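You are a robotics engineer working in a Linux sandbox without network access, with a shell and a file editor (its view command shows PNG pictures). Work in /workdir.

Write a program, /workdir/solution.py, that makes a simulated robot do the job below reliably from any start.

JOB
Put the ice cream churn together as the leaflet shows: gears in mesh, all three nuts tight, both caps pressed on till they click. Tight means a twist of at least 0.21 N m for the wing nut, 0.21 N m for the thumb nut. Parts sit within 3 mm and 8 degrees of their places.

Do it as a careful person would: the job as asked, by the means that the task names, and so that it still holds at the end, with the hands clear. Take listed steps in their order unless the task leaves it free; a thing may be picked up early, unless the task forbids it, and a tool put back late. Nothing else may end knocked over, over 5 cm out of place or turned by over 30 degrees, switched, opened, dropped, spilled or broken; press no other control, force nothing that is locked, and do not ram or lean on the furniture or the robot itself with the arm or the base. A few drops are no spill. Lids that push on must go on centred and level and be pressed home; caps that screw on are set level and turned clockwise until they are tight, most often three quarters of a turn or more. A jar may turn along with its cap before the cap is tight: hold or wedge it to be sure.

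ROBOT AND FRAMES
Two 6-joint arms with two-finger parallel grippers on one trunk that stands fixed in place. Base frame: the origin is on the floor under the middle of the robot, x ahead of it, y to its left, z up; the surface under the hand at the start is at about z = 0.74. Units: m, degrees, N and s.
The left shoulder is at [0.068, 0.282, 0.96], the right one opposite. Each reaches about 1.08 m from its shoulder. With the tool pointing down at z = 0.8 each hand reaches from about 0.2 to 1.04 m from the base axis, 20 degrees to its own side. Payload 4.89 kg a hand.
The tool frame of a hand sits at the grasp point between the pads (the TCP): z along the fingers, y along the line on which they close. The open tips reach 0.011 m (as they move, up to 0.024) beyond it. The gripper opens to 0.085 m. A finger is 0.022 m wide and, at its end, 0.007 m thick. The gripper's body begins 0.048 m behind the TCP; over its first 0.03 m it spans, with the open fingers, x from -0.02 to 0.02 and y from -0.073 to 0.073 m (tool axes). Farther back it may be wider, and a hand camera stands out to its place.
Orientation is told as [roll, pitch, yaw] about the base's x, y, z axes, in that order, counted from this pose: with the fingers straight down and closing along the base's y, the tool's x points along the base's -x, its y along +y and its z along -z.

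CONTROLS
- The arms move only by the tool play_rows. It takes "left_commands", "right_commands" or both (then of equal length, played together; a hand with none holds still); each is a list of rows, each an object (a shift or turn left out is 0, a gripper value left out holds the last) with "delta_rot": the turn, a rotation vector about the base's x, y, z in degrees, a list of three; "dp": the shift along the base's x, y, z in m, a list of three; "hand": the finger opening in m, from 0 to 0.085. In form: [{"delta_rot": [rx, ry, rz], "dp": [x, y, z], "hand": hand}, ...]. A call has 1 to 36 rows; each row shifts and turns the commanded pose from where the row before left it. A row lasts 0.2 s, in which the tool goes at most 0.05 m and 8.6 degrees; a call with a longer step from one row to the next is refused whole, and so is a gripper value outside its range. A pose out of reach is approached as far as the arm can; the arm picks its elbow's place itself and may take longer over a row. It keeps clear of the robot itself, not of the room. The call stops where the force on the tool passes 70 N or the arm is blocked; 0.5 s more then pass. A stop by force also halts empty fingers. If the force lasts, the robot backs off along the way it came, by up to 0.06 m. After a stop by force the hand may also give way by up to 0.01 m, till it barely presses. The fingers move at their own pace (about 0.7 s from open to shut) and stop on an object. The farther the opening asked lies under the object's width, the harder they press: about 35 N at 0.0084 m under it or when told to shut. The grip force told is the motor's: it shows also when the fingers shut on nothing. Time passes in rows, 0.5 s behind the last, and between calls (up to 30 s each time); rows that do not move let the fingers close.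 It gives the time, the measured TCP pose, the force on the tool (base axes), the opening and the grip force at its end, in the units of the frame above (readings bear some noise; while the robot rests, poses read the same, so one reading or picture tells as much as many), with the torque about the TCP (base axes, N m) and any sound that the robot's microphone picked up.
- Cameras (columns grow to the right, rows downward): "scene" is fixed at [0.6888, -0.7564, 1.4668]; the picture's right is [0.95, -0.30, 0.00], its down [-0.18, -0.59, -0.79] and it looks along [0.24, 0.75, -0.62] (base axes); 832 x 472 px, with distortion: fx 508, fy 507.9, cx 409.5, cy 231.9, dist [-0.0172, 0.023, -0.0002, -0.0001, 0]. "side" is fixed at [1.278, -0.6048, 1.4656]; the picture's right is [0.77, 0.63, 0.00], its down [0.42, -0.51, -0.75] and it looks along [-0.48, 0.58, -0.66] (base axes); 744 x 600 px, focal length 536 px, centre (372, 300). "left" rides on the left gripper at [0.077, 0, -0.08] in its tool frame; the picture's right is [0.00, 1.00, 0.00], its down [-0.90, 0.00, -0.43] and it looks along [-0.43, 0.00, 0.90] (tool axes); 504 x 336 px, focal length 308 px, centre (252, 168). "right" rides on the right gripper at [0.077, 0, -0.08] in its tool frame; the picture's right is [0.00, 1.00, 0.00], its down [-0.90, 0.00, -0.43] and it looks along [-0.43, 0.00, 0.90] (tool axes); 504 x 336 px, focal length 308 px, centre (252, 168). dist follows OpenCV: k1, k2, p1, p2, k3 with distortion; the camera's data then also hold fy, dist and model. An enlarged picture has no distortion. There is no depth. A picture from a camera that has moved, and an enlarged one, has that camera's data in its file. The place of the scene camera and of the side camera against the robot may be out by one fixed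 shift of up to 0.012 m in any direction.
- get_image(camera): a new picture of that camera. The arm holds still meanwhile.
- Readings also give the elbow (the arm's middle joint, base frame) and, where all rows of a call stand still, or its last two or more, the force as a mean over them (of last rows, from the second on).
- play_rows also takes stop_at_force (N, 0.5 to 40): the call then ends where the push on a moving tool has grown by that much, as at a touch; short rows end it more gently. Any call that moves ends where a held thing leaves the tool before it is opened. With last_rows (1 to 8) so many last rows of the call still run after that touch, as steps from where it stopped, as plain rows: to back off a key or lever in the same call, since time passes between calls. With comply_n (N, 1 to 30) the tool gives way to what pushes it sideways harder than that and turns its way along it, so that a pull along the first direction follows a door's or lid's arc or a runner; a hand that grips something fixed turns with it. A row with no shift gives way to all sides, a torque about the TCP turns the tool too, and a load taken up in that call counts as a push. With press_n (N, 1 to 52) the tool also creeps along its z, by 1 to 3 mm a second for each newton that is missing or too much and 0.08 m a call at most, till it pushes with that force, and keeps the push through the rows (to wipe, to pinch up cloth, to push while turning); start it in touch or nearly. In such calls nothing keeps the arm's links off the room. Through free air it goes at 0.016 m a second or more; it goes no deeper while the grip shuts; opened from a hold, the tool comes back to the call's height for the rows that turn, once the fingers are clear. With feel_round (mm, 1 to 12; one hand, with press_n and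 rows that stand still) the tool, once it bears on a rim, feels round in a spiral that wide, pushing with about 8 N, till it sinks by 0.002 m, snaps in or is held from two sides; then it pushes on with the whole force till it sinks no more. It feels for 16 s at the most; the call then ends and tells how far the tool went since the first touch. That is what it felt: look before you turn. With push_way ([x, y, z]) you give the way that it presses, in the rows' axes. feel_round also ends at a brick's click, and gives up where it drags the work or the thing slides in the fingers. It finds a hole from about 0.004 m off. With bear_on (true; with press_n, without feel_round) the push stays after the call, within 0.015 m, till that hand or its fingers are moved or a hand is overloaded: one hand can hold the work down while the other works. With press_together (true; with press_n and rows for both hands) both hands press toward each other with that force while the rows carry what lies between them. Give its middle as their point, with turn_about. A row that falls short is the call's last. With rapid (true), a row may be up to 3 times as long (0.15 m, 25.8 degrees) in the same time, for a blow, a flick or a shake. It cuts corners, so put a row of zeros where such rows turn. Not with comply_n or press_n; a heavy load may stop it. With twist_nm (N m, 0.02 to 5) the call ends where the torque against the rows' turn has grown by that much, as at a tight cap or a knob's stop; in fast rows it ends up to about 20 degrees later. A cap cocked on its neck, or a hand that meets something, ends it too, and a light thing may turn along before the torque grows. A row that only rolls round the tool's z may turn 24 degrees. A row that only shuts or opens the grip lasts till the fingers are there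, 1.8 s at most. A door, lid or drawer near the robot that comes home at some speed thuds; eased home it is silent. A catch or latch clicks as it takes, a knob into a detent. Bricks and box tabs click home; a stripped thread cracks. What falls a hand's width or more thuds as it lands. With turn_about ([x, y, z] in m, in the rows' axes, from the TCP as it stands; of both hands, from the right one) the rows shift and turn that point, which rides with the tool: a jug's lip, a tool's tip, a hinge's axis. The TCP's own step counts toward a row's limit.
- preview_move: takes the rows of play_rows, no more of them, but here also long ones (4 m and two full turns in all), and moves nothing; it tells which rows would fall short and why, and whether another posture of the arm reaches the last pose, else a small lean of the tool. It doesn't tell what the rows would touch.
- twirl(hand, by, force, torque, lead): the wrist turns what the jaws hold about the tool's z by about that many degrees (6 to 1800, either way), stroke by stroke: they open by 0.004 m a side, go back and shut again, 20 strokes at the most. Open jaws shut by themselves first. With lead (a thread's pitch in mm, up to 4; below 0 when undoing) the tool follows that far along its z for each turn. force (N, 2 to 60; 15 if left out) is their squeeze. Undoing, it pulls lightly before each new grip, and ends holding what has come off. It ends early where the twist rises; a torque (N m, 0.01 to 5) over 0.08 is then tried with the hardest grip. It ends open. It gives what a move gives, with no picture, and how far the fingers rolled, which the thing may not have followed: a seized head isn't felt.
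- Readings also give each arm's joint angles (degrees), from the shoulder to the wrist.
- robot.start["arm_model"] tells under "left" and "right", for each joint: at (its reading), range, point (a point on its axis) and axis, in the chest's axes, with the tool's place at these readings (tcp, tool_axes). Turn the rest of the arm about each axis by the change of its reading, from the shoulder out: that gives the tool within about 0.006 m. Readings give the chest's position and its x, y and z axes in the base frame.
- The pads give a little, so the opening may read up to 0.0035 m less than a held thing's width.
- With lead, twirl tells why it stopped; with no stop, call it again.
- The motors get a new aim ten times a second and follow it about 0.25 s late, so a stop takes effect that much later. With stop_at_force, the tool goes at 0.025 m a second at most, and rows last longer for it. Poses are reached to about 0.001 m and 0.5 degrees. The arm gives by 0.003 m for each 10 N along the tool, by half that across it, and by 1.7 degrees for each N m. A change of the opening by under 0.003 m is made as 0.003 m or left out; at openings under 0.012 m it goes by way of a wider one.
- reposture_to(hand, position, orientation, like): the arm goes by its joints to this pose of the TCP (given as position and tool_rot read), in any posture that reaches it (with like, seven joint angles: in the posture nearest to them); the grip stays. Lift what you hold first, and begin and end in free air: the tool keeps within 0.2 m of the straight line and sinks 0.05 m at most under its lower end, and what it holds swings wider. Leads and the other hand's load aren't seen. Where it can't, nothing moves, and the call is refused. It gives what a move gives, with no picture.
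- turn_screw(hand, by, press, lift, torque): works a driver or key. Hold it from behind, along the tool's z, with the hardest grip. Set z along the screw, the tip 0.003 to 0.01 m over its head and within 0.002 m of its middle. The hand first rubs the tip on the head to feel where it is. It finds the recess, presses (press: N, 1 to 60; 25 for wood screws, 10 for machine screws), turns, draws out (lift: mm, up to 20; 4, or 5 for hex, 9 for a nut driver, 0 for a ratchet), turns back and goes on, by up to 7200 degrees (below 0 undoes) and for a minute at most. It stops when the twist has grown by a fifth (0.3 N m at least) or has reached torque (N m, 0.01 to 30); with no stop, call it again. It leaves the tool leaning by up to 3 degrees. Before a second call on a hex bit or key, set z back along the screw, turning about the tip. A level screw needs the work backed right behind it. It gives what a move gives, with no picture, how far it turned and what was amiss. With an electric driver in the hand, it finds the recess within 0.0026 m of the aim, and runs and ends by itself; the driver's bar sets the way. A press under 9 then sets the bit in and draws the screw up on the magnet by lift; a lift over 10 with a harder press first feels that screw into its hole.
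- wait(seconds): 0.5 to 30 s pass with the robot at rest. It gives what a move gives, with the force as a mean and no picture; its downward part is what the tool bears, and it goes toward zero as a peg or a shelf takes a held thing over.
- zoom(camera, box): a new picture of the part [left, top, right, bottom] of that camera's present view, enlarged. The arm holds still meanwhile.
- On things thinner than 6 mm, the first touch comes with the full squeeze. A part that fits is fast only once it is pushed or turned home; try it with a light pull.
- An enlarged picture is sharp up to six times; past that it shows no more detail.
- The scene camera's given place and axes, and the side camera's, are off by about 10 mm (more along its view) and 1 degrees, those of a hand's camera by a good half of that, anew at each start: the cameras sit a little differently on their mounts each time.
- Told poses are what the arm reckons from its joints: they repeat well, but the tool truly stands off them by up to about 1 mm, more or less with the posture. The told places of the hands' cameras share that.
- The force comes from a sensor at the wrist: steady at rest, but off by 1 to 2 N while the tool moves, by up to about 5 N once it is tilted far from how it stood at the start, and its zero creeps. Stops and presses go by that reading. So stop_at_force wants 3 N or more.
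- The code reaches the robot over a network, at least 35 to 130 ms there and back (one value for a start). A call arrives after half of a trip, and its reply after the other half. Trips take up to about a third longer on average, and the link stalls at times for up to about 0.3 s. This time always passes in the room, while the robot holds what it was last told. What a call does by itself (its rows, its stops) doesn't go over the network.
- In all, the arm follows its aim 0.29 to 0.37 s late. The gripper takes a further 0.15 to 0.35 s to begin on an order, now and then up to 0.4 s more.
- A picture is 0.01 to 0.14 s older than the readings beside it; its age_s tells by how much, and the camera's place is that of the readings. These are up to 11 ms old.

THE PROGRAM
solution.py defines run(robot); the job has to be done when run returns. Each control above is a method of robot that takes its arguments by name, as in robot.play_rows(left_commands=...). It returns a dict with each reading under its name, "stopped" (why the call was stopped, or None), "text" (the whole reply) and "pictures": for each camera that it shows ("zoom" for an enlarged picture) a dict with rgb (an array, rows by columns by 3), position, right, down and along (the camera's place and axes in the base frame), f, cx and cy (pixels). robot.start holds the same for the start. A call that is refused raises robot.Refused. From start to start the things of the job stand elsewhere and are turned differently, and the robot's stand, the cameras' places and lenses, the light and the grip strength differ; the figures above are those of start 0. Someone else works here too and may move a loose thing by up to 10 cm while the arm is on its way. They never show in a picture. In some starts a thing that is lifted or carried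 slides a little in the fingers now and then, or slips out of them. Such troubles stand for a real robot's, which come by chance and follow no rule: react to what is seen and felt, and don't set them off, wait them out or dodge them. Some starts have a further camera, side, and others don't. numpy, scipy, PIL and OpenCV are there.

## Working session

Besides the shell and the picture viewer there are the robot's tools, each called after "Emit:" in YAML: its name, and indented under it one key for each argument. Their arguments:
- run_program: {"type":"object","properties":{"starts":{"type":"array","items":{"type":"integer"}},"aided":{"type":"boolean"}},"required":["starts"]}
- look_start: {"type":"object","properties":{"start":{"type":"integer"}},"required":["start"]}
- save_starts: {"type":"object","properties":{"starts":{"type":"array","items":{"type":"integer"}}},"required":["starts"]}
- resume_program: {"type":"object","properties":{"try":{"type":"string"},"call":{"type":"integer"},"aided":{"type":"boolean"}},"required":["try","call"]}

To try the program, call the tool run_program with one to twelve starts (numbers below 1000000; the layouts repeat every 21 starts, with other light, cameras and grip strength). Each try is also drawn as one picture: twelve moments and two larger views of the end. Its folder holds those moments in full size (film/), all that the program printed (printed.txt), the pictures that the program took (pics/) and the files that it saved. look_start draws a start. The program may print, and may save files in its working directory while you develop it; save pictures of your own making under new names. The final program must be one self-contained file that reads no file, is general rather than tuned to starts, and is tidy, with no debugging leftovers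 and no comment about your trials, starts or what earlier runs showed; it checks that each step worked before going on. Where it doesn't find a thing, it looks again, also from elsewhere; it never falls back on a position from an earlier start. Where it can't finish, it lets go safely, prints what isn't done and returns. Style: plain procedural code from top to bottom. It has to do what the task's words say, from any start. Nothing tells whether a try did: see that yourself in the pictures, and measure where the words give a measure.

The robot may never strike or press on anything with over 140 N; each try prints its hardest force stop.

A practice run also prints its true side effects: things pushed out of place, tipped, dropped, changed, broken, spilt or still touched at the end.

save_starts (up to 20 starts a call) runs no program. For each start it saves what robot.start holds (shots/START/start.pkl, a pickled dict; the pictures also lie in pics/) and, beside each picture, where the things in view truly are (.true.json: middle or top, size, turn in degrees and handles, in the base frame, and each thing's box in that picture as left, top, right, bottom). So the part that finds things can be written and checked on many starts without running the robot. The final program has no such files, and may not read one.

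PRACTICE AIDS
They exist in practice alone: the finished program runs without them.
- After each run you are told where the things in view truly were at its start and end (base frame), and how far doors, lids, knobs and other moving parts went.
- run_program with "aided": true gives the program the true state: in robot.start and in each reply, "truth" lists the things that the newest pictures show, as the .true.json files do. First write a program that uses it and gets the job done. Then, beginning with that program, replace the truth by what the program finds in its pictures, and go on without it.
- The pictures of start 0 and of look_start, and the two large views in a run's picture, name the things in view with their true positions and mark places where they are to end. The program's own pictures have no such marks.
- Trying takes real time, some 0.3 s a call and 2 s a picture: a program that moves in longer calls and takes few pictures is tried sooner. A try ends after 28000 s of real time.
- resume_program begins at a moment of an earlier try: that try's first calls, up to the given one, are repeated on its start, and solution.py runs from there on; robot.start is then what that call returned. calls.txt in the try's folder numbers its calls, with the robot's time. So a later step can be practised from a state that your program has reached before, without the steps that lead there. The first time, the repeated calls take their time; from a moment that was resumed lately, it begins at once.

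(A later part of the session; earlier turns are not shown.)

```bash
cd /workdir && cat src/10_geometry.py src/20_shapes.py
```

```text
import cv2
import numpy as np
from scipy.optimize import least_squares
from scipy.spatial.transform import Rotation

MM = 0.001
UP = np.array([0.0, 0.0, 1.0])


# ---------------------------------------------------------------- poses (4 x 4 matrices, base frame)

def frame(position=(0, 0, 0), turn=(0, 0, 0)):
    """A pose from a position and a rotation vector in degrees."""
    pose = np.eye(4)
    pose[:3, :3] = Rotation.from_rotvec(np.array(turn, float), degrees=True).as_matrix()
    pose[:3, 3] = position
    return pose


def upright(x, y, z, yaw=0.0):
    return frame((x, y, z), (0, 0, yaw))


def inverse(pose):
    return np.linalg.inv(pose)


def apply(pose, points):
    return np.asarray(points, float) @ pose[:3, :3].T + pose[:3, 3]


def shifted(pose, shift):
    return frame(shift) @ pose


def turned(pose, turn, about=None):
    """The pose turned by a rotation vector in base axes, about a point (its own origin if left out)."""
    about = pose[:3, 3] if about is None else np.asarray(about, float)
    return frame(about) @ frame(turn=turn) @ frame(-about) @ pose


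def turn_between(first, second):
    return Rotation.from_matrix(second[:3, :3] @ first[:3, :3].T).as_rotvec(degrees=True)


def yaw_of(pose):
    return np.degrees(np.arctan2(pose[1, 0], pose[0, 0]))


def lean_of(pose):
    return np.degrees(np.arccos(np.clip(pose[2, 2], -1, 1)))


def toppled(pose):
    return lean_of(pose) > 45


def wrap(angle, period=360.0):
    return (angle + period / 2) % period - period / 2


def heading(angle):
    return np.array([np.cos(np.radians(angle)), np.sin(np.radians(angle)), 0.0])


def bearing(vector):
    return np.degrees(np.arctan2(vector[1], vector[0]))


def gap(first, second):
    """The level distance between two points."""
    return float(np.hypot(first[0] - second[0], first[1] - second[1]))


# ---------------------------------------------------------------- shapes (given in mm, z up from the foot)
# A shape is a list of items: edges that show in a picture, round walls that show as
# silhouettes, and solids that hide what lies behind them.

def ring(radius, z, x=0.0, y=0.0, count=48):
    angle = (np.arange(count) + 0.5) * 2 * np.pi / count
    cos, sin, zero = np.cos(angle), np.sin(angle), np.zeros(count)
    points = np.stack([x + radius * cos, y + radius * sin, z + zero], 1)
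    return [("edge", points * MM, np.stack([-sin, cos, zero], 1))]


def line(start, end, count=8):
    start, end = np.array(start, float), np.array(end, float)
    share = (np.arange(count)[:, None] + 1.0) / (count + 1)
    along = (end - start) / np.linalg.norm(end - start)
    return [("edge", (start + share * (end - start)) * MM, np.tile(along, (count, 1)))]


def rectangle(length, width, z, x=0.0, y=0.0, counts=(8, 8)):
    corners = [(x + a * length / 2, y + b * width / 2, z) for a, b in ((1, 1), (-1, 1), (-1, -1), (1, -1))]
    return [item for i in range(4) for item in line(corners[i], corners[(i + 1) % 4], counts[i % 2])]


def polygon(radius, z, sides, count):
    corners = [radius * heading(360.0 * i / sides) + z * UP for i in range(sides + 1)]
    return [item for i in range(sides) for item in line(corners[i], corners[i + 1], count)]


def wall(radius, low, high, x=0.0, y=0.0, count=8, top_radius=None):
    radii = np.linspace(radius, top_radius or radius, count + 2)[1:-1]
    heights = np.linspace(low, high, count + 2)[1:-1]
    return [("wall", np.array([x, y]) * MM, radii * MM, heights * MM)]


def round_solid(radius, low, high, x=0.0, y=0.0, bore=0.0):
    return [("round", np.array([x, y, radius, bore, low, high]) * MM)]


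def box_solid(length, width, low, high, x=0.0, y=0.0):
    return [("box", np.array([x - length / 2, y - width / 2, low]) * MM,
             np.array([x + length / 2, y + width / 2, high]) * MM)]


def cylinder(radius, low, high, x=0.0, y=0.0, count=48):
    return (ring(radius, high, x, y, count) + wall(radius, low, high, x, y, count // 6)
            + round_solid(radius, low, high, x, y))


def pin(radius, low, high, chamfer, x=0.0):
    return (wall(radius, low, high - chamfer, x, count=10) + ring(radius, high - chamfer, x, count=20)
            + ring(radius - chamfer, high, x, count=24)
            + round_solid(radius, low, high - chamfer, x) + round_solid(radius - chamfer, low, high, x))


def block(length, width, low, high, x=0.0, y=0.0, counts=(8, 8)):
    return rectangle(length, width, high, x, y, counts) + box_solid(length, width, low, high, x, y)


def box_edges(length, width, low, high, x=0.0, counts=(8, 8, 3)):
    """The lower and the upright edges of a box."""
    corners = [(x + a * length / 2, b * width / 2) for a in (1, -1) for b in (1, -1)]
    return (rectangle(length, width, low, x, 0, counts)
            + [item for corner in corners for item in line((*corner, low), (*corner, high), counts[2])])


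def teeth(count, root, tip, z, root_width, tip_width):
    """The flanks and gaps of a gear's top face; one tooth points along x."""
    items = []
    for i in range(count):
        place = frame(turn=(0, 0, 360.0 * i / count))
        for side in (1, -1):
            items += line(*apply(place, [(root, side * root_width / 2, z), (tip, side * tip_width / 2, z)]), 3)
    return items


def patch(colour, points, leans=(0, 45)):
    """Points that show in a colour while the part leans within that range."""
    return [("patch", np.array(points, float) * MM, colour, leans)]


def patches(shape, pose):
    return [item[1:3] for item in shape if item[0] == "patch" and item[3][0] <= lean_of(pose) <= item[3][1]]


def dots(radius, z, x=0.0, y=0.0, count=8):
    return ring(radius, z, x, y, count)[0][1] / MM


def hidden(shape, points, eye):
    """Which points (shape's frame) the shape's solids hide from the eye."""
    ray = eye - points
    ray[np.abs(ray) < 1e-9] = 1e-9
    result = np.zeros(len(points), bool)
    slack = 0.3 * MM
    for item in shape:
        if item[0] == "box":
            a, b = (item[1] + slack - points) / ray, (item[2] - slack - points) / ray
            result |= np.maximum(np.minimum(a, b).max(1), 0) < np.minimum(np.maximum(a, b).min(1), 1)
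        elif item[0] == "round":
            x, y, radius, bore, low, high = item[1]
            a, b = (low + slack - points[:, 2]) / ray[:, 2], (high - slack - points[:, 2]) / ray[:, 2]
            first, last = np.maximum(np.minimum(a, b), 0), np.minimum(np.maximum(a, b), 1)
            offset, level = points[:, :2] - (x, y), ray[:, :2]
            nearest = np.clip(-(offset * level).sum(1) / (level ** 2).sum(1), first, last)
            reach = [np.linalg.norm(offset + share[:, None] * level, axis=1) for share in (nearest, first, last)]
            outside_bore = np.maximum(reach[1], reach[2]) > bore + slack if bore else True
            result |= (first < last) & (reach[0] < radius - slack) & outside_bore
    return result


def outline(shape, eye):
    """Points and tangents of the shape's edges and silhouettes, for an eye in the shape's frame."""
    points, tangents = [], []
    for item in shape:
        if item[0] == "edge":
            points.append(item[1])
            tangents.append(item[2])
        elif item[0] == "wall":
            _, centre, radii, heights = item
            to_eye = eye[:2] - centre
            slope = (radii[-1] - radii[0]) / (heights[-1] - heights[0])
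            at_eye = radii[0] + slope * (eye[2] - heights[0])
            spread = np.arccos(np.clip(at_eye / np.linalg.norm(to_eye), -1, 1))
            for angle in np.arctan2(to_eye[1], to_eye[0]) + np.array([spread, -spread]):
                out = np.array([np.cos(angle), np.sin(angle)])
                points.append(np.column_stack([centre + radii[:, None] * out, heights]))
                tangents.append(np.tile([*(slope * out), 1.0], (len(radii), 1)))
    return np.vstack(points), np.vstack(tangents)


def corners_of(box, margin=0.0):
    return np.stack(np.meshgrid(*zip(box[1] - margin, box[2] + margin)), -1).reshape(-1, 3)


def extent_of(shape, pose):
    """How far the shape reaches, on the level, from its own origin."""
    return np.linalg.norm(outline(shape, np.ones(3))[0] @ pose[:2, :3].T, axis=1).max()


def depth_outside(shape, points):
    """How far the points (shape's frame) lie outside the shape's solids; below zero inside."""
    result = np.full(len(points), np.inf)
    for item in shape:
        if item[0] == "box":
            beyond = np.maximum(item[1] - points, points - item[2])
        elif item[0] == "round":
            x, y, radius, bore, low, high = item[1]
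            out = np.hypot(points[:, 0] - x, points[:, 1] - y)
            beyond = np.column_stack([np.maximum(out - radius, bore - out if bore else -1.0),
                                      np.maximum(low - points[:, 2], points[:, 2] - high)])
        else:
            continue
        result = np.minimum(result, np.linalg.norm(np.maximum(beyond, 0), axis=1) + np.minimum(beyond.max(1), 0))
    return result


def skin(shape, spacing):
    """Points spread over the shape's solids."""
    def spread(low, high):
        return np.linspace(low, high, int(np.ceil((high - low) / spacing)) + 1)

    points = []
    for item in shape:
        if item[0] == "box":
            grid = np.stack(np.meshgrid(*map(spread, item[1], item[2])), -1).reshape(-1, 3)
            points.append(grid[((grid == item[1]) | (grid == item[2])).any(1)])
        elif item[0] == "round":
            x, y, radius, bore, low, high = item[1]
            for r in spread(bore, radius):
                angles = np.linspace(0, 2 * np.pi, int(2 * np.pi * r / spacing) + 4, endpoint=False)
                for z in spread(low, high) if r in (radius, bore) else (high,):
                    points.append(np.column_stack([x + r * np.cos(angles), y + r * np.sin(angles), z + 0 * angles]))
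    return np.vstack(points)


# ---------------------------------------------------------------- the parts of the churn

def tub_shape():
    shape = (polygon(96.2, 135, 18, 4) + polygon(86, 135, 18, 4) + round_solid(94, 110, 135, bore=85)
             + round_solid(89, 55, 110, bore=81) + round_solid(83, 0, 55, bore=76) + round_solid(80, 0, 12)
             + patch("wood", dots(91, 135, count=18)) + patch("wood", dots(80, 100, count=9)))
    for side in (1, -1):
        x = 110.0 * side
        shape += (block(29.3, 31.9, 144, 150, x - 0.7 * side) + box_solid(6, 32, 95, 144, 95.5 * side)
                  + pin(3.04, 150, 172.8, 1, x) + patch("green", dots(10, 150, x, count=6)))
    return shape


def can_shape():
    return (ring(44.8, 118, count=96) + ring(48, 118) + ring(48, 0) + wall(48, 0, 118, count=12)
            + round_solid(48, 0, 118, bore=45) + round_solid(48, 0, 4)
            + ring(12.5, 15, count=24) + ring(8.3, 15, count=24)
            + patch("dark", dots(45, 105, count=12)) + patch("pale", dots(46.5, 118, count=12)))


def dasher_shape():
    shape = (wall(5, 18.5, 67) + wall(5, 79.5, 143, count=16) + ring(5, 143, count=16) + round_solid(5, 0, 143)
             + block(6.72, 6.72, 143, 160.6, counts=(4, 4)) + pin(3.24, 160.6, 171.3, 1)
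             + patch("steel", [(0, 0, z) for z in (100, 120, 140, 160)]))
    shape += [item for x in (3.36, -3.36) for y in (3.36, -3.36) for item in line((x, y, 143), (x, y, 160.6), 8)]
    for low, high in ((9, 18.5), (67.5, 79.5)):
        shape += block(83.8, 15.9, low, high, counts=(16, 5)) + rectangle(83.8, 15.9, low, counts=(8, 3))
        shape += patch("steel", [(x, 0, high) for x in (-20, -12, 12, 20)])
        for x in (32, -32):
            shape += rectangle(14.6, 6.6, high, x, counts=(5, 3))
    return shape


def slat_shape():
    return (block(13.7, 5.7, 0, 90, counts=(8, 5)) + box_edges(13.7, 5.7, 0, 90, counts=(8, 5, 12))
            + patch("wood", [(0, 0, z) for z in (30, 50, 70, 90)]))


def stand_shape():
    return (block(110, 120, 0, 24, counts=(16, 16)) + rectangle(110, 120, 0)
            + patch("wood", [(x, y, 24) for x in (-48, 0, 48) for y in (-53, -10, 53)])
            + [item for x in (25, -25) for item in rectangle(16, 8, 24, x, -30, (4, 3))])


def lid_shape():
    return (ring(51, 9.5, count=72) + round_solid(51, 6, 9.5) + round_solid(44, 0, 6) + cylinder(13.8, 9.5, 23.7)
            + ring(5.7, 23.7, count=32) + patch("dark", dots(2.5, 23.7, count=4))
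            + patch("pale", dots(40, 9.5)) + patch("pale", dots(10, 23.7, count=4)))


def frame_shape():
    return (block(252, 40, 0, 10, counts=(40, 10)) + ring(5.5, 10, count=24)
            + ring(3.5, 10, 110, count=16) + ring(3.5, 10, -110, count=16) + pin(5.08, 10, 42.3, 1.05, 50)
            + patch("green", [(x, y, 10) for x in range(-120, 121, 30) for y in (-14, 14)]))


def wing_nut_shape():
    shape = (cylinder(7.95, 0, 9.65, count=32) + ring(7.95, 0, count=24) + ring(3.35, 9.65, count=24)
             + patch("dark", dots(1.2, 9.4, count=3)) + patch("steel", [(0, 6, 9.4), (0, -6, 9.4)]))
    for side in (1, -1):
        shape += (block(4.9, 3.7, 6.3, 18.65, 13.25 * side, counts=(4, 3)) + box_solid(4, 3.7, 4, 13, 9 * side)
                  + patch("steel", [(13 * side, 0, 17), (10 * side, 0, 12)]))
        for y in (1.85, -1.85):
            shape += (line((6.2 * side, y, 9.65), (10.8 * side, y, 18.65), 4) + line((8 * side, y, 2.2), (15.7 * side, y, 6.3), 4)
                      + line((15.7 * side, y, 6.3), (15.7 * side, y, 18.65), 4))
    return shape


def small_gear_shape():
    return (teeth(16, 17.5, 22.4, 8.3, 4.5, 1.45) + round_solid(21.5, 0, 8.3) + cylinder(13.7, 8.3, 36.3)
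            + block(16.7, 16.7, 36.3, 44.6) + pin(3.08, 44.6, 57.1, 1)
            + patch("red", dots(17, 8.3)) + patch("red", dots(11, 36.3)))


def large_gear_shape():
    return (teeth(24, 27.5, 32.5, 8.6, 4.6, 1.55) + round_solid(32, 0, 8.6) + block(22, 22, 8.6, 18.4)
            + rectangle(7.4, 7.4, 18.4, counts=(6, 6)) + patch("cream", dots(22, 8.6)) + patch("dark", dots(1, 18.4, count=2)))


def crank_shape():
    return (block(29.7, 29.7, 0, 10) + rectangle(29.7, 29.7, 0, counts=(5, 5)) + rectangle(17.7, 17.7, 10)
            + block(61, 15.9, 0, 9, 45.3, counts=(16, 5)) + pin(4.03, 9, 56.1, 1.2, 66)
            + patch("green", [(12, 12, 10), (12, -12, 10), (-12, 12, 10), (-12, -12, 10), (-12, 0, 10)])
            + patch("green", [(x, 0, 9) for x in (22, 34, 46, 56, 73)]))


def cap_shape(colour):
    return (cylinder(8.9, 0, 11.8) + ring(8.9, 0) + ring(7, 13.9) + round_solid(7, 11.8, 13.9)
            + patch(colour, dots(5, 13.9)))


def thumb_nut_shape():
    return (ring(13.7, 0, count=72) + round_solid(13.7, 0, 2) + ring(13.1, 14.8, count=29) + round_solid(13, 2, 14.8)
            + ring(3.65, 14.8, count=32) + patch("black", dots(9.5, 15)))


def grip_shape():
    return (cylinder(11.85, 0, 36) + ring(11.85, 0) + ring(5.7, 36, count=24) + ring(4.5, 35, count=16)
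            + patch("brown", dots(9, 36)) + patch("brown", [(0, 0, 8), (0, 0, 16)]) + patch("dark", dots(1.5, 35, count=2)))


def tip_reach(opening):
    """How far the finger tips stand beyond the TCP."""
    return 0.024 - 0.057 + np.sqrt(0.057 ** 2 - (opening / 2 - 0.0063) ** 2)


def gripper_shape(opening):
    """Fingers, linkage, body and camera, in the tool's frame."""
    half, tip = opening / MM / 2, tip_reach(opening) / MM
    shape = (box_solid(40, 80, -100, -48) + round_solid(40, -280, -95) + box_solid(36, 30, -120, -84, 80)
             + box_solid(26, 38, -126, -84, -45))
    for side in (1, -1):
        shape += (box_solid(22, 7, tip - 37.5, tip, 0, side * (half + 3.5))
                  + box_solid(15, 13, tip - 43, tip - 7, 0, side * (half + 6.5))
                  + box_solid(36, 33, tip - 62, tip - 43, 0, side * (half + 16.5))
                  + box_solid(28, 30, tip - 108, tip - 62, 0, side * (49 + 0.3 * half)))
    return shape


# kind: its shape and the angle after which it looks the same (0: round)
KINDS = {
    "tub": (tub_shape(), 180), "can": (can_shape(), 0), "stand": (stand_shape(), 360),
    "dasher": (dasher_shape(), 180), "slat": (slat_shape(), 180), "lid": (lid_shape(), 0),
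    "frame": (frame_shape(), 360), "wing nut": (wing_nut_shape(), 180), "large gear": (large_gear_shape(), 90),
    "small gear": (small_gear_shape(), 90), "crank": (crank_shape(), 360), "shaft cap": (cap_shape("gold"), 0),
    "thumb nut": (thumb_nut_shape(), 0), "grip": (grip_shape(), 0), "grip cap": (cap_shape("red"), 0),
    "gripper": (gripper_shape(0.008), 360),
}

FALLEN, ON_SIDE, OVERTURNED = (45, 180), (45, 150), (150, 180)


def fallen_cap(colour):
    return (ring(3.4, 0, count=24) + patch(colour, dots(4, 6, count=6), ON_SIDE)
            + patch(colour, dots(6.5, 0), OVERTURNED) + patch("dark", dots(1, 0, count=2), OVERTURNED))


# kind: the turns that lay it into the poses in which it can come to rest, and the edges and colours that show only then
RESTS = {
    "dasher": ([(90, 0, 0), (0, 90, 0)],
               box_edges(83.8, 15.9, 9, 18.5)[4:] + box_edges(83.8, 15.9, 67.5, 79.5)[4:] + ring(5, 0, count=16)
               + patch("busy", [(0, 0, z) for z in range(10, 171, 20)] + [(x, 0, z) for x in (40, -40) for z in (14, 73)], FALLEN)),
    "slat": ([(90, 0, 0), (0, 90, 0)], patch("wood", [(0, 0, z) for z in range(5, 90, 10)], FALLEN)),
    "frame": ([(90, 0, 0), (-90, 0, 0)], box_edges(252, 40, 0, 10, counts=(40, 10, 3))
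              + patch("green", [(x, y, 5) for x in range(-120, 121, 30) for y in (-12, 12)], FALLEN)),
    "wing nut": ([(123, 0, 0), (88, 16, 16), (88, -16, -16), (180, 0, 0)],
                 ring(4.5, 0, count=20) + patch("busy", [(0, 0, 5), (13, 0, 14), (-13, 0, 14)], FALLEN)
                 + patch("steel", [(5, 0, 5), (-5, 0, 5), (13, 0, 14), (-13, 0, 14)], FALLEN)),
    "large gear": ([(180, 0, 0)], teeth(24, 27.5, 32.5, 0, 4.6, 1.55) + rectangle(7.4, 7.4, 0, counts=(6, 6))
                   + patch("cream", dots(22, 3), FALLEN)),
    "small gear": ([(104, 0, 0)], teeth(16, 17.5, 22.4, 0, 4.5, 1.45) + ring(5.5, 0, count=20)
                   + patch("red", np.vstack([dots(15, 4, count=4), dots(8, 18, count=4), dots(8, 32, count=4)]), FALLEN)),
    "crank": ([(96, 0, 0), (-96, 0, 0), (0, 150, 0)], box_edges(61, 15.9, 0, 9, 45.3, (16, 5, 3))
              + box_edges(29.7, 29.7, 0, 10)[4:] + rectangle(17.7, 17.7, 0)
              + patch("green", [(0, 12, 5), (0, -12, 5), (-12, 0, 5)] + [(x, 0, 4.5) for x in (14, 30, 46, 60, 72)], FALLEN)),
    "shaft cap": ([(90, 0, 0), (180, 0, 0)], fallen_cap("gold")),
    "grip cap": ([(90, 0, 0), (180, 0, 0)], fallen_cap("red")),
    "thumb nut": ([(92, 0, 0), (180, 0, 0)], ring(4.5, -0.5, count=32) + ring(14.3, -0.5, count=72) + round_solid(14.3, -0.5, 2)
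                  + patch("black", dots(8, 10), ON_SIDE) + patch("gold", dots(9, 0), OVERTURNED)),
    "grip": ([(90, 0, 0), (180, 0, 0)], ring(4.5, 0, count=24)
             + patch("brown", [(0, 0, z) for z in (8, 14, 22, 28)], ON_SIDE) + patch("brown", dots(8.5, 0), OVERTURNED)),
}
```

```bash
cd /workdir && grep -n -E "calib|mount|#[0-9]+ play" runs/043_start21/log.txt | head -12; for s in 20 21 22 23 24 25 26 27 28; do echo == $s; grep -E "calib|twists" runs/043_start$s/log.txt | cut -c1-260; done
```

```text
3:  mount left 8 [ 4.7  0.5 -3.5] yaw -0.6 lean [ 0.3 -0.1] 739.27
5:  mount left 12 [ 4.1 -0.2 -3.2] yaw -0.4 lean [ 0.2 -0.1] 739.15
6:  #56 play_ {'stop_at_force': 4} l 92.1 [0.723, 0.1059, 0.7737] [0.1, -0.2, -158.4] F [-0.3, -0.1, 1.5] T [0.04, 0.02, 0.02] op 0.0 15.2 the force
7:  calib left [ 4.1  0.2 -4. ] yaw -0.4 lean [ 0.2 -0.1] table 740.05 seen 739.15
8:  mount right 8 [-1.7  2.8  2.8] yaw -0.5 lean [-0.7  0.1] 741.22
10:  mount right 12 [-1.7  2.9  3. ] yaw -0.4 lean [-0.7  0. ] 741.24
11:  #86 play_ {'stop_at_force': 4} r 152.6 [0.7175, -0.0634, 0.7786] [0.1, 0.0, 156.8] F [-0.6, 0.4, 0.9] T [-0.01, 0.01, -0.03] op 0.0331 7.6 the force
12:  calib right [-1.7  4.4 -0.4] yaw -0.4 lean [-0.7  0. ] table 744.95 seen 741.24
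49:  #146 play_ {'stop_at_force': 4} r 326.8 [0.6598, -0.3255, 0.769] [0.1, -0.1, -89.8] F [0.0, 0.3, -2.5] T [-0.01, 0.01, 0.02] op 0.04 25.1 the force
59:  #190 play_ {'stop_at_force': 4} l 419.1 [0.7002, -0.0315, 0.8739] [0.1, 0.0, -31.6] F [-0.5, -0.3, -1.5] T [-0.02, -0.05, 0.0] op 0.0048 22.8 the force
70:  #222 play_ {'stop_at_force': 4} l 474.3 [0.7227, 0.0069, 0.8939] [0.5, 0.4, -1.4] F [-0.2, -0.2, 0.6] T [0.02, -0.07, -0.01] op 0.01 24.7 the force
71:  #224 play_ {'stop_at_force': 4} l 476.6 [0.7221, 0.0074, 0.8938] [0.4, 0.4, -1.4] F [0.0, -0.7, 0.2] T [0.03, -0.12, 0.01] op 0.01 24.8 the force
== 20
  calib left [ 4.7 -1.  -1.7] yaw -0.0 lean [0.1 0.3] table 739.75 seen 739.06
  calib right [ -5.5  -0.6 -13.8] yaw 0.1 lean [ 0.6 -0. ] table 739.75 seen 739.37
  twists [0.09 0.15 0.06 0.14 0.15 0.1  0.14 0.16 0.16 0.13 0.19 0.21 0.12 0.19 0.22 0.14 0.14 0.16 0.19 0.22 0.24 0.28 0.31 0.31] idle 0.0
  twists [0.16 0.14 0.21 0.18 0.22 0.22 0.2  0.13 0.15 0.11 0.14 0.11 0.15 0.19 0.18 0.15 0.16 0.18 0.21 0.12 0.16 0.21 0.17 0.19 0.25 0.23] idle 0.01
  twists [0.19 0.15 0.25 0.37 0.35 0.33 0.41] idle 0.011
  twists [0.15 0.13 0.14 0.16 0.22 0.25 0.19 0.28 0.31 0.25 0.38 0.36] idle 0.008
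== 21
  calib left [ 4.1  0.2 -4. ] yaw -0.4 lean [ 0.2 -0.1] table 740.05 seen 739.15
  calib right [-1.7  4.4 -0.4] yaw -0.4 lean [-0.7  0. ] table 744.95 seen 741.24
  twists [0.08 0.17 0.15 0.2  0.23 0.31 0.27 0.34 0.29 0.3  0.37 0.32 0.37] idle 0.002
  twists [0.08 0.09 0.09 0.08 0.09 0.11 0.23 0.31 0.32 0.31 0.41] idle 0.03
  twists [0.14 0.17 0.19 0.19 0.21 0.2  0.22 0.27 0.29 0.24 0.23 0.22 0.2  0.17 0.17 0.15 0.16 0.12 0.16 0.18 0.2  0.25 0.27 0.27 0.27 0.25] idle 0.021
== 22
  calib left [ 1.1  3.6 -4. ] yaw 0.4 lean [-0.2 -0.2] table 740.45 seen 738.99
  calib right [2.2 0.9 0. ] yaw 0.3 lean [ 0.7 -0.1] table 740.05 seen 739.63
  twists [0.1  0.12 0.12 0.07 0.04 0.08 0.05 0.13 0.12 0.06 0.12 0.1  0.11 0.16 0.1  0.11 0.15 0.14 0.17 0.2  0.14 0.19 0.2  0.2  0.25 0.29] idle 0.002
  twists [0.15 0.16 0.21 0.36 0.44 0.48] idle 0.003
  twists [0.11 0.06 0.17 0.22 0.26 0.19 0.25 0.29 0.32 0.38 0.29 0.33] idle 0.007
  twists [0.16 0.14 0.18 0.22 0.18 0.22 0.24 0.24 0.32 0.3  0.34 0.36] idle -0.015
== 23
  calib left [-5.3 -1.1 -1.2] yaw -0.4 lean [-0.2 -0.1] table 739.85 seen 739.69
  calib right [-1.   0.3  2. ] yaw -0.1 lean [0.  0.3] table 740.35 seen 739.95
  twists [0.09 0.2  0.23 0.22 0.26 0.28 0.29 0.29 0.31 0.34 0.37] idle -0.028
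  twists [0.1  0.07 0.07 0.17 0.15 0.18 0.23 0.23 0.2  0.28 0.29 0.33 0.32 0.37 0.38] idle -0.026
  twists [0.12 0.09 0.12 0.15 0.18 0.17 0.19 0.17 0.19 0.22 0.22 0.21 0.24 0.22 0.22 0.19 0.22 0.21 0.17 0.17 0.15 0.14 0.16 0.19 0.19 0.26] idle 0.012
  twists [0.05 0.21 0.19 0.18 0.18 0.16 0.21 0.22 0.25 0.28 0.29 0.31 0.31 0.27 0.23 0.23 0.21 0.21] idle 0.013
== 24
  calib left [-4.6 -1.4  7.8] yaw -0.4 lean [-0.4  0.2] table 739.75 seen 738.59
  calib right [-0.3 -3.8 -4.9] yaw -0.3 lean [ 0.2 -0.4] table 740.15 seen 739.43
  twists [0.03 0.09 0.11 0.11 0.12 0.1  0.13 0.14 0.2  0.18 0.1  0.13 0.18 0.19 0.09 0.18 0.19 0.21 0.15 0.24 0.19 0.3  0.29 0.33 0.34] idle -0.008
  twists [0.11 0.13 0.09 0.12 0.05 0.08 0.13 0.15 0.12 0.13 0.18 0.18 0.19 0.18 0.11 0.13 0.19 0.18 0.18 0.16 0.22 0.21 0.24 0.23 0.18 0.22] idle -0.008
  twists [0.16 0.18 0.27 0.41 0.36 0.42] idle -0.008
  twists [0.12 0.13 0.15 0.19 0.23 0.22 0.25 0.26 0.2  0.29 0.33 0.22 0.24 0.24 0.4  0.43 0.32] idle 0.014
== 25
  calib left [-1.5  6.6 -2.7] yaw 0.0 lean [-0.7 -0.3] table 740.85 seen 741.12
  calib right [ 2.3 -1.   3.3] yaw -0.2 lean [-1.  -0.5] table 740.35 seen 739.73
  twists [0.11 0.13 0.08 0.06 0.09 0.11 0.12 0.07 0.09 0.08 0.12 0.15 0.15 0.15 0.09 0.11 0.15 0.14 0.16 0.13 0.14 0.21 0.24 0.23 0.28 0.28] idle 0.002
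  twists [0.13 0.12 0.14 0.08 0.1  0.13 0.11 0.18 0.17 0.19 0.2  0.29 0.27 0.25 0.28 0.3  0.3  0.3 ] idle 0.005
  twists [0.19 0.21 0.25 0.16 0.2  0.25 0.29 0.32 0.26 0.27 0.22 0.28 0.33 0.33 0.35 0.33] idle 0.001
== 26
  calib left [ 1.6  0.9 -6.6] yaw -0.1 lean [0.2 0.7] table 738.95 seen 738.67
  calib right [-4.3 -1.  -9.7] yaw 0.1 lean [0.2 0.1] table 739.85 seen 739.94
  twists [0.13 0.1  0.2  0.21 0.27 0.3  0.29 0.31 0.36 0.36] idle 0.004
  twists [0.12 0.15 0.19 0.2  0.18 0.2  0.26 0.32 0.29 0.28 0.3  0.36 0.34 0.37] idle 0.006
  twists [0.15 0.25 0.24 0.31 0.3  0.26 0.3  0.29 0.31 0.29 0.25 0.23 0.23 0.22 0.18 0.17 0.18 0.23] idle 0.009
== 27
  calib left [ 1.3 -0.7 -1.9] yaw 0.0 lean [-0.2 -0.3] table 739.85 seen 738.49
  calib right [-4.1  0.3  7.6] yaw 0.1 lean [-0.  -0.1] table 740.55 seen 739.49
  twists [0.15 0.11 0.11 0.1  0.13 0.11 0.05 0.09 0.09 0.08 0.09 0.09 0.12 0.15 0.09 0.11 0.11 0.12 0.11 0.14 0.15 0.14 0.23 0.24 0.25 0.29] idle 0.01
  twists [0.22 0.22 0.21 0.21 0.21 0.17 0.18 0.09 0.09 0.07 0.1  0.06 0.04 0.02 0.09 0.09 0.13 0.13 0.1  0.12 0.11 0.12 0.1  0.13 0.18 0.22] idle 0.012
  twists [0.16 0.13 0.15 0.13 0.32 0.35 0.35 0.38] idle 0.012
  twists [0.18 0.17 0.2  0.17 0.21 0.25 0.27 0.22 0.32 0.28 0.3  0.4  0.38] idle -0.046
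== 28
  calib left [ 6.8  3.8 -2.1] yaw 0.1 lean [ 0.  -0.1] table 740.85 seen 739.81
  calib right [ 6.5 -5.  10.3] yaw -0.6 lean [-0.4 -0.7] table 739.65 seen 738.89
  twists [0.15 0.05 0.06 0.07 0.06 0.09 0.16 0.13 0.16 0.17 0.16 0.16 0.18 0.12 0.17 0.15 0.17 0.2  0.19 0.19 0.18 0.27 0.25 0.29 0.26 0.29] idle 0.013
  twists [0.09 0.08 0.08 0.06 0.07 0.09 0.12 0.15 0.17 0.18 0.14 0.19 0.14 0.11 0.18 0.16 0.16 0.15 0.2  0.16 0.22 0.24 0.27 0.25 0.32 0.31] idle 0.022
  twists [0.17 0.17 0.21 0.24 0.27 0.28 0.29 0.3  0.33 0.34 0.34] idle 0.001
```

```bash
cd /workdir && cat dev.py | head -80; cat summ3.py; cat t26.py
```

```text
import glob,pickle,sys,time
for _f in sorted(glob.glob('src/*.py')):
    try: exec(open(_f).read())
    except FileNotFoundError: pass
np.set_printoptions(suppress=True,linewidth=160,precision=3)
def toolpose(d):
    T=np.eye(4); T[:3,:3]=Rotation.from_euler('xyz',d['rot'],degrees=True).as_matrix()@np.diag([-1.,1,-1]); T[:3,3]=d['pos']; return T
def draw(view,items,sc=1,camera=None):
    im=cv2.resize(view['rgb'][:,:,::-1].copy(),None,fx=sc,fy=sc,interpolation=cv2.INTER_CUBIC)
    for shape,pose in items:
        _,px,n,sh=visible_edges(view,shape,pose,camera)
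        for p in px[sh]:
            cv2.circle(im,tuple((((p+.5)*sc-.5)*16).astype(int)),14,(255,0,255),-1,cv2.LINE_AA,4)
    return im
def sheet(ims,cols,name='v/a.png'):
    h=max(i.shape[0] for i in ims); w=max(i.shape[1] for i in ims); rows=(len(ims)+cols-1)//cols
    M=np.zeros((rows*h,cols*w,3),np.uint8)
    for k,i in enumerate(ims):
        r,c=divmod(k,cols); M[r*h:r*h+i.shape[0],c*w:c*w+i.shape[1]]=i
    cv2.imwrite(name,M)

now['shoulder']={'left':np.array([.06,.42,.96]),'right':np.array([.06,-.42,.96])}
def thaw(d):
    v=dict(d); v['image']=cv2.GaussianBlur(np.log(v['rgb'].astype(np.float32)+40),(0,0),0.8)
    v['size']=v['rgb'].shape[1::-1]
    if 'fingers' not in v: v['fingers']=finger_mask(v,v['tool'],v['opening'])
    return v
def raw(f):
    out=[]; h=open(f,'rb')
    while True:
        try: d=pickle.load(h)
        except EOFError: return out
        out+=d if isinstance(d,list) else [d]
def load(f,tag=''): return [thaw(d) for d in raw(f) if d['tag'].startswith(tag)]
def measure(fn,dims,V,pose,loose=1.0,fixed=(),spreads=(7,5,4,3,2,1.5,1.2,1.2),pl=(.002,.002,.0003,1e-6,1e-6,2)):
    names=[k for k in dims if k not in fixed]; n=len(names)
    L=np.array([loose]*n+list(pl)+[.0002]*(2*len(V)))
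    def lay(y):
        d=dict(dims); d.update({k:dims[k]+y[i] for i,k in enumerate(names)})
        sh=fn(**d); P=nudged(pose,y[n:n+6])
        return d,sh,[shifted(P,[y[n+6+2*i],y[n+7+2*i],0]) for i in range(len(V))],P
    y=np.zeros(len(L))
    for sp in spreads:
        d,sh,Ps,_=lay(y); A=[]
        for v,P in zip(V,Ps):
            pts,px,nr,shown=visible_edges(v,sh,P); o,st=nearest_edges(v,px,nr,sp); A.append((shown,nr,px+o[:,None]*nr,st))
        def mis(y):
            d,sh,Ps,_=lay(y); out=[]
            for v,P,(shown,nr,px,st) in zip(V,Ps,A):
                pts,_=outline(sh,apply(inverse(P),v['camera'][:3,3])); out.append(((project(v,apply(P,pts))-px)*nr).sum(1)[shown])
            return np.concatenate(out)
        st=np.concatenate([a[3][a[0]] for a in A]); e=mis(y); J=np.column_stack([(mis(y+s*1e-3)-e)*1e3 for s in np.diag(L)])
        tr=st**2/(st**2+.03**2); s=np.zeros(len(L))
        for _ in range(5):
            w=tr/(1+((e+J@s)/(.5*sp))**2)/4
            s=-np.linalg.solve((J.T*w)@J+np.eye(len(L)),(J.T*w)@e+y/L)
        y=y+s*L
    d,sh,Ps,P=lay(y)
    print({k:round(float(v),2) for k,v in d.items()},'pose',(P[:3,3]*1e3).round(1),round(yaw_of(P),1),'sup',round(float(np.mean(tr*(abs(e+J@s)<1.2))),2))
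    return d,sh,Ps,P
TN={'churn tub':'tub','cream can':'can','scraper slat':'slat','can lid':'lid','gear frame':'frame','crank arm':'crank','crank grip':'grip'}
def true_parts(things):
    out=[]
    for t in things:
        k=TN.get(t['name'],t['name']); c=np.array(t['centre']); P=upright(c[0],c[1],t['foot_top_z'][0],t['yaw'])
        if k=='crank': P=P@frame((-.0305,0,0))
        out.append((k,P))
        if k=='dasher' and c[2]<0.842 and c[1]>0.2: out.append(('stand',P@frame((0,-.029,-.015))))
    return out
import pickle, json, glob, sys, numpy as np, collections, cv2
def things(i):
    th={}
    for f in sorted(glob.glob(f'shots/{i}/pics/*.true.json')):
        for t in json.load(open(f))['things']:
            th[(t['name'],tuple(t['centre']))]=t
    return list(th.values())
if __name__=='__main__':
  tiles=[]
  for i in list(range(20))+[21,22,23]:
    s=pickle.load(open(f'shots/{i}/start.pkl','rb'))
    o=[]
    for t in things(i):
        x,y,_=t['centre']; D=np.hypot(x-.06,abs(y)-.42)
        if D>0.885 and t['name']!='churn tub': o.append(f"{t['name']} {D:.3f}")
    print(i,len(s['pictures']),o)
    if i<20:
        X,Y=np.meshgrid(np.arange(1.3,0.55,-0.003),np.arange(0.75,-0.75,-0.003),indexing='ij')
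        c=s['pictures']['side' if 'side' in s['pictures'] else 'scene']
        c=s['pictures']['scene']
        d=np.stack([X,Y,X*0+.74],-1)-c['position']; z=d@c['along']
        im=cv2.remap(c['rgb'][:,:,::-1].copy(),(c['cx']+c['f']*(d@c['right'])/z).astype('f4'),(c['cy']+c['f']*(d@c['down'])/z).astype('f4'),1)
        for x in (0.6,0.8,1.0): cv2.line(im,(0,int((1.3-x)/.003)),(20,int((1.3-x)/.003)),(0,0,255)); cv2.line(im,(470,int((1.3-x)/.003)),(500,int((1.3-x)/.003)),(0,0,255))
        cv2.line(im,(0,233),(500,233),(0,0,255))
        cv2.putText(im,str(i),(3,15),0,.5,(0,255,255)); tiles.append(im)
  cv2.imwrite('v/a.png',np.vstack([np.hstack(tiles[k*4:k*4+4]) for k in range(5)]))
# replay guesses on the stored survey views after a loss: t26.py run state name group
from dev import *
run=sorted(glob.glob(f'runs/{sys.argv[1]}'))[-1]; name=sys.argv[3]; g=int(sys.argv[4])
R=raw(run+'/views.pkl'); calls=sorted({d['call'] for d in R if d['tag']=='survey'}); print(calls)
D=[thaw(d) for d in R if d['tag']=='survey' and d['call']==calls[g]]
n,st=pickle.load(open(f'{run}/state_{sys.argv[2]}.pkl','rb')); now.update(st); now['parts']=dict(D[0]['parts']); now['held']={}; now['lost']={name}; now['views']=D
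t=time.time()
for p in guesses(name)[:6]: print((middle_of(name,p)*1e3).round(),round(lean_of(p)),round(yaw_of(p)))
print(time.time()-t)
```

```bash
cd /workdir && grep -n -E "Trouble|CHECK|took|spot (frame|tub)|settle. (frame|tub)" runs/043_start20/log.txt | cut -c1-170 | head -70
```

```text
1:  spot tub 0 0.61 [896, 1, 99]
2:  spot frame 0 0.55 [748, 23, -89]
4:  #51 settle4 frame 0.82 [744.   28.5 739.4] yaw -89.5 lean [0. 0.] moved [-0.  -0.4  0.2] -0.0
9:  #79 settle4 frame 0.79 [744.1  28.5 739. ] yaw -89.4 lean [0. 0.] moved [-0.2 -0.7 -0.3] 0.0
13:  spot tub 2 0.79 [895, 7, 99]
14:  spot frame 2 0.84 [744, 29, -90]
27:CHECK found call 84 t 139.8 real 617
28:  #88 settle2 frame 0.89 [743.8  28.7 739.6] yaw -89.5 lean [0. 0.] moved [-0.4  0.1 -0.1] 0.1
29:Trouble: there is no room to take the frame
30:  spot tub 2 0.78 [895, 7, 99]
31:  spot frame 2 0.77 [744, 29, -89]
44:  #118 settle2 frame 0.87 [743.8  29.2 739.7] yaw -89.5 lean [0. 0.] moved [-0.1  0.5 -0. ] -0.1
45:Trouble: there is no room to take the frame
46:  spot tub 2 0.78 [894, 8, 99]
47:  spot frame 2 0.9 [744, 29, -90]
60:  #148 settle2 frame 0.90 [743.8  29.1 739.7] yaw -89.5 lean [0. 0.] moved [-0.2 -0.1 -0.1] 0.0
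61:Trouble: there is no room to take the frame
62:  spot tub 2 0.78 [895, 7, 99]
63:  spot frame 2 0.86 [744, 29, -90]
76:  #178 settle2 frame 0.89 [743.8  28.9 739.8] yaw -89.5 lean [0. 0.] moved [-0.4  0.   0. ] 0.0
77:Trouble: there is no room to take the frame
78:  spot tub 2 0.74 [895, 7, 99]
79:  spot frame 2 0.74 [744, 29, -89]
92:  #208 settle2 frame 0.90 [743.9  29.  739.8] yaw -89.5 lean [0. 0.] moved [0.  0.3 0.1] -0.1
93:Trouble: there is no room to take the frame
94:  spot tub 2 0.75 [895, 7, 99]
95:  spot frame 2 0.88 [744, 29, -90]
108:  #238 settle2 frame 0.86 [744.   29.3 739.5] yaw -89.5 lean [0. 0.] moved [-0.1  0.6 -0.2] 0.1
109:Trouble: there is no room to take the frame
110:  spot tub 2 0.77 [895, 7, 99]
111:  spot frame 2 0.89 [744, 29, -90]
124:  #268 settle2 frame 0.89 [743.6  29.2 739.7] yaw -89.5 lean [0. 0.] moved [-0.5  0.1 -0. ] 0.1
125:Trouble: there is no room to take the frame
126:  spot tub 2 0.76 [895, 7, 99]
127:  spot frame 2 0.8 [744, 29, -90]
140:  #298 settle2 frame 0.87 [743.9  29.1 739.7] yaw -89.5 lean [0. 0.] moved [-0.4  0.4 -0.1] 0.1
141:  #300 settle1 frame 0.84 [744.2  29.6 739.7] yaw -89.5 lean [0. 0.] moved [0.3 0.5 0. ] 0.0
143:  #308 took frame right tilt 32 roll -54 op 0.0399 N 42.7
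148:  #328 took thumb nut right tilt 0 roll 5 op 0.0267 N 42.5
150:  #337 settle2 tub 0.84 [894.7   7.7 739.5] yaw -81.2 lean [0. 0.] moved [-0.   0.6 -0.3] -0.3
151:  #339 settle1 tub 0.87 [894.6   7.8 739.5] yaw -81.2 lean [0. 0.] moved [-0.1  0.2  0. ] 0.0
152:  #352 settle2 tub 0.86 [721.2  10.  739.2] yaw -89.4 lean [0. 0.] moved [-0.4 -0.4  0.1] 0.1
153:  #359 settle3 tub 0.84 [721.2   9.7 739. ] yaw -89.4 lean [0. 0.] moved [-0.  -0.3 -0.1] -0.1
157:  #373 took can left tilt 0 roll -7 op 0.005 N 40.4
163:CHECK can call 387 t 749.8 real 1256
168:  #405 took dasher left tilt 8 roll -2 op 0.0099 N 43.0
174:CHECK dasher call 419 t 802.7 real 1306
179:  #437 took slat 1 left tilt 0 roll 70 op 0.0059 N 40.8
185:CHECK slat 1 call 454 t 858.8 real 1364
190:  #474 took slat 2 left tilt 0 roll 73 op 0.0059 N 41.1
195:CHECK slat 2 call 486 t 912.1 real 1411
201:  #510 took lid left tilt 1 roll -5 op 0.0281 N 42.6
211:CHECK lid call 527 t 980.2 real 1490
212:  #540 settle6 tub 0.77 [721.4   9.7 739.3] yaw -89.3 lean [0. 0.] moved [0.3 0.4 0.3] 0.2
213:  #544 settle2 frame 0.94 [ 662.3 -325.1  740.2] yaw 90.1 lean [0. 0.] moved [ 0.1  0.2 -0.1] -0.1
214:  #546 settle1 frame 0.91 [ 662.4 -324.9  740.2] yaw 90.1 lean [0. 0.] moved [0.2 0.1 0. ] 0.0
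216:  #554 took frame right tilt 0 roll 86 op 0.0399 N 42.8
220:  #568 settle3 frame 0.86 [721.4   9.3 889.5] yaw -89.3 lean [0.2 0.1] moved [ 0.  -0.4  0.2] -0.0
222:CHECK frame call 568 t 1054.6 real 1570
223:  #575 settle3 tub 0.58 [721.1   9.7 738.9] yaw -89.3 lean [0. 0.] moved [-0.3 -0.  -0.5] 0.0
227:  #589 took wing nut 1 left tilt 0 roll -84 op 0.0158 N 42.9
243:CHECK wing nut 1 call 692 t 1267.0 real 1905
244:  #698 settle3 tub 0.70 [721.6  10.1 738.4] yaw -89.3 lean [0. 0.] moved [ 0.5  0.3 -0.4] 0.0
248:  #712 took wing nut 2 left tilt 0 roll 62 op 0.0158 N 42.7
259:CHECK wing nut 2 call 828 t 1483.7 real 2246
264:  #847 took large gear right tilt 8 roll 7 op 0.0221 N 42.3
270:CHECK large gear call 859 t 1539.8 real 2295
271:  #865 settle3 frame 0.88 [720.2   9.5 890.1] yaw -88.7 lean [0. 0.] moved [-0.6 -0.7  0.6] 0.5
275:  #879 took small gear right tilt 0 roll -2 op 0.0281 N 42.8
281:CHECK small gear call 893 t 1595.2 real 2354
```

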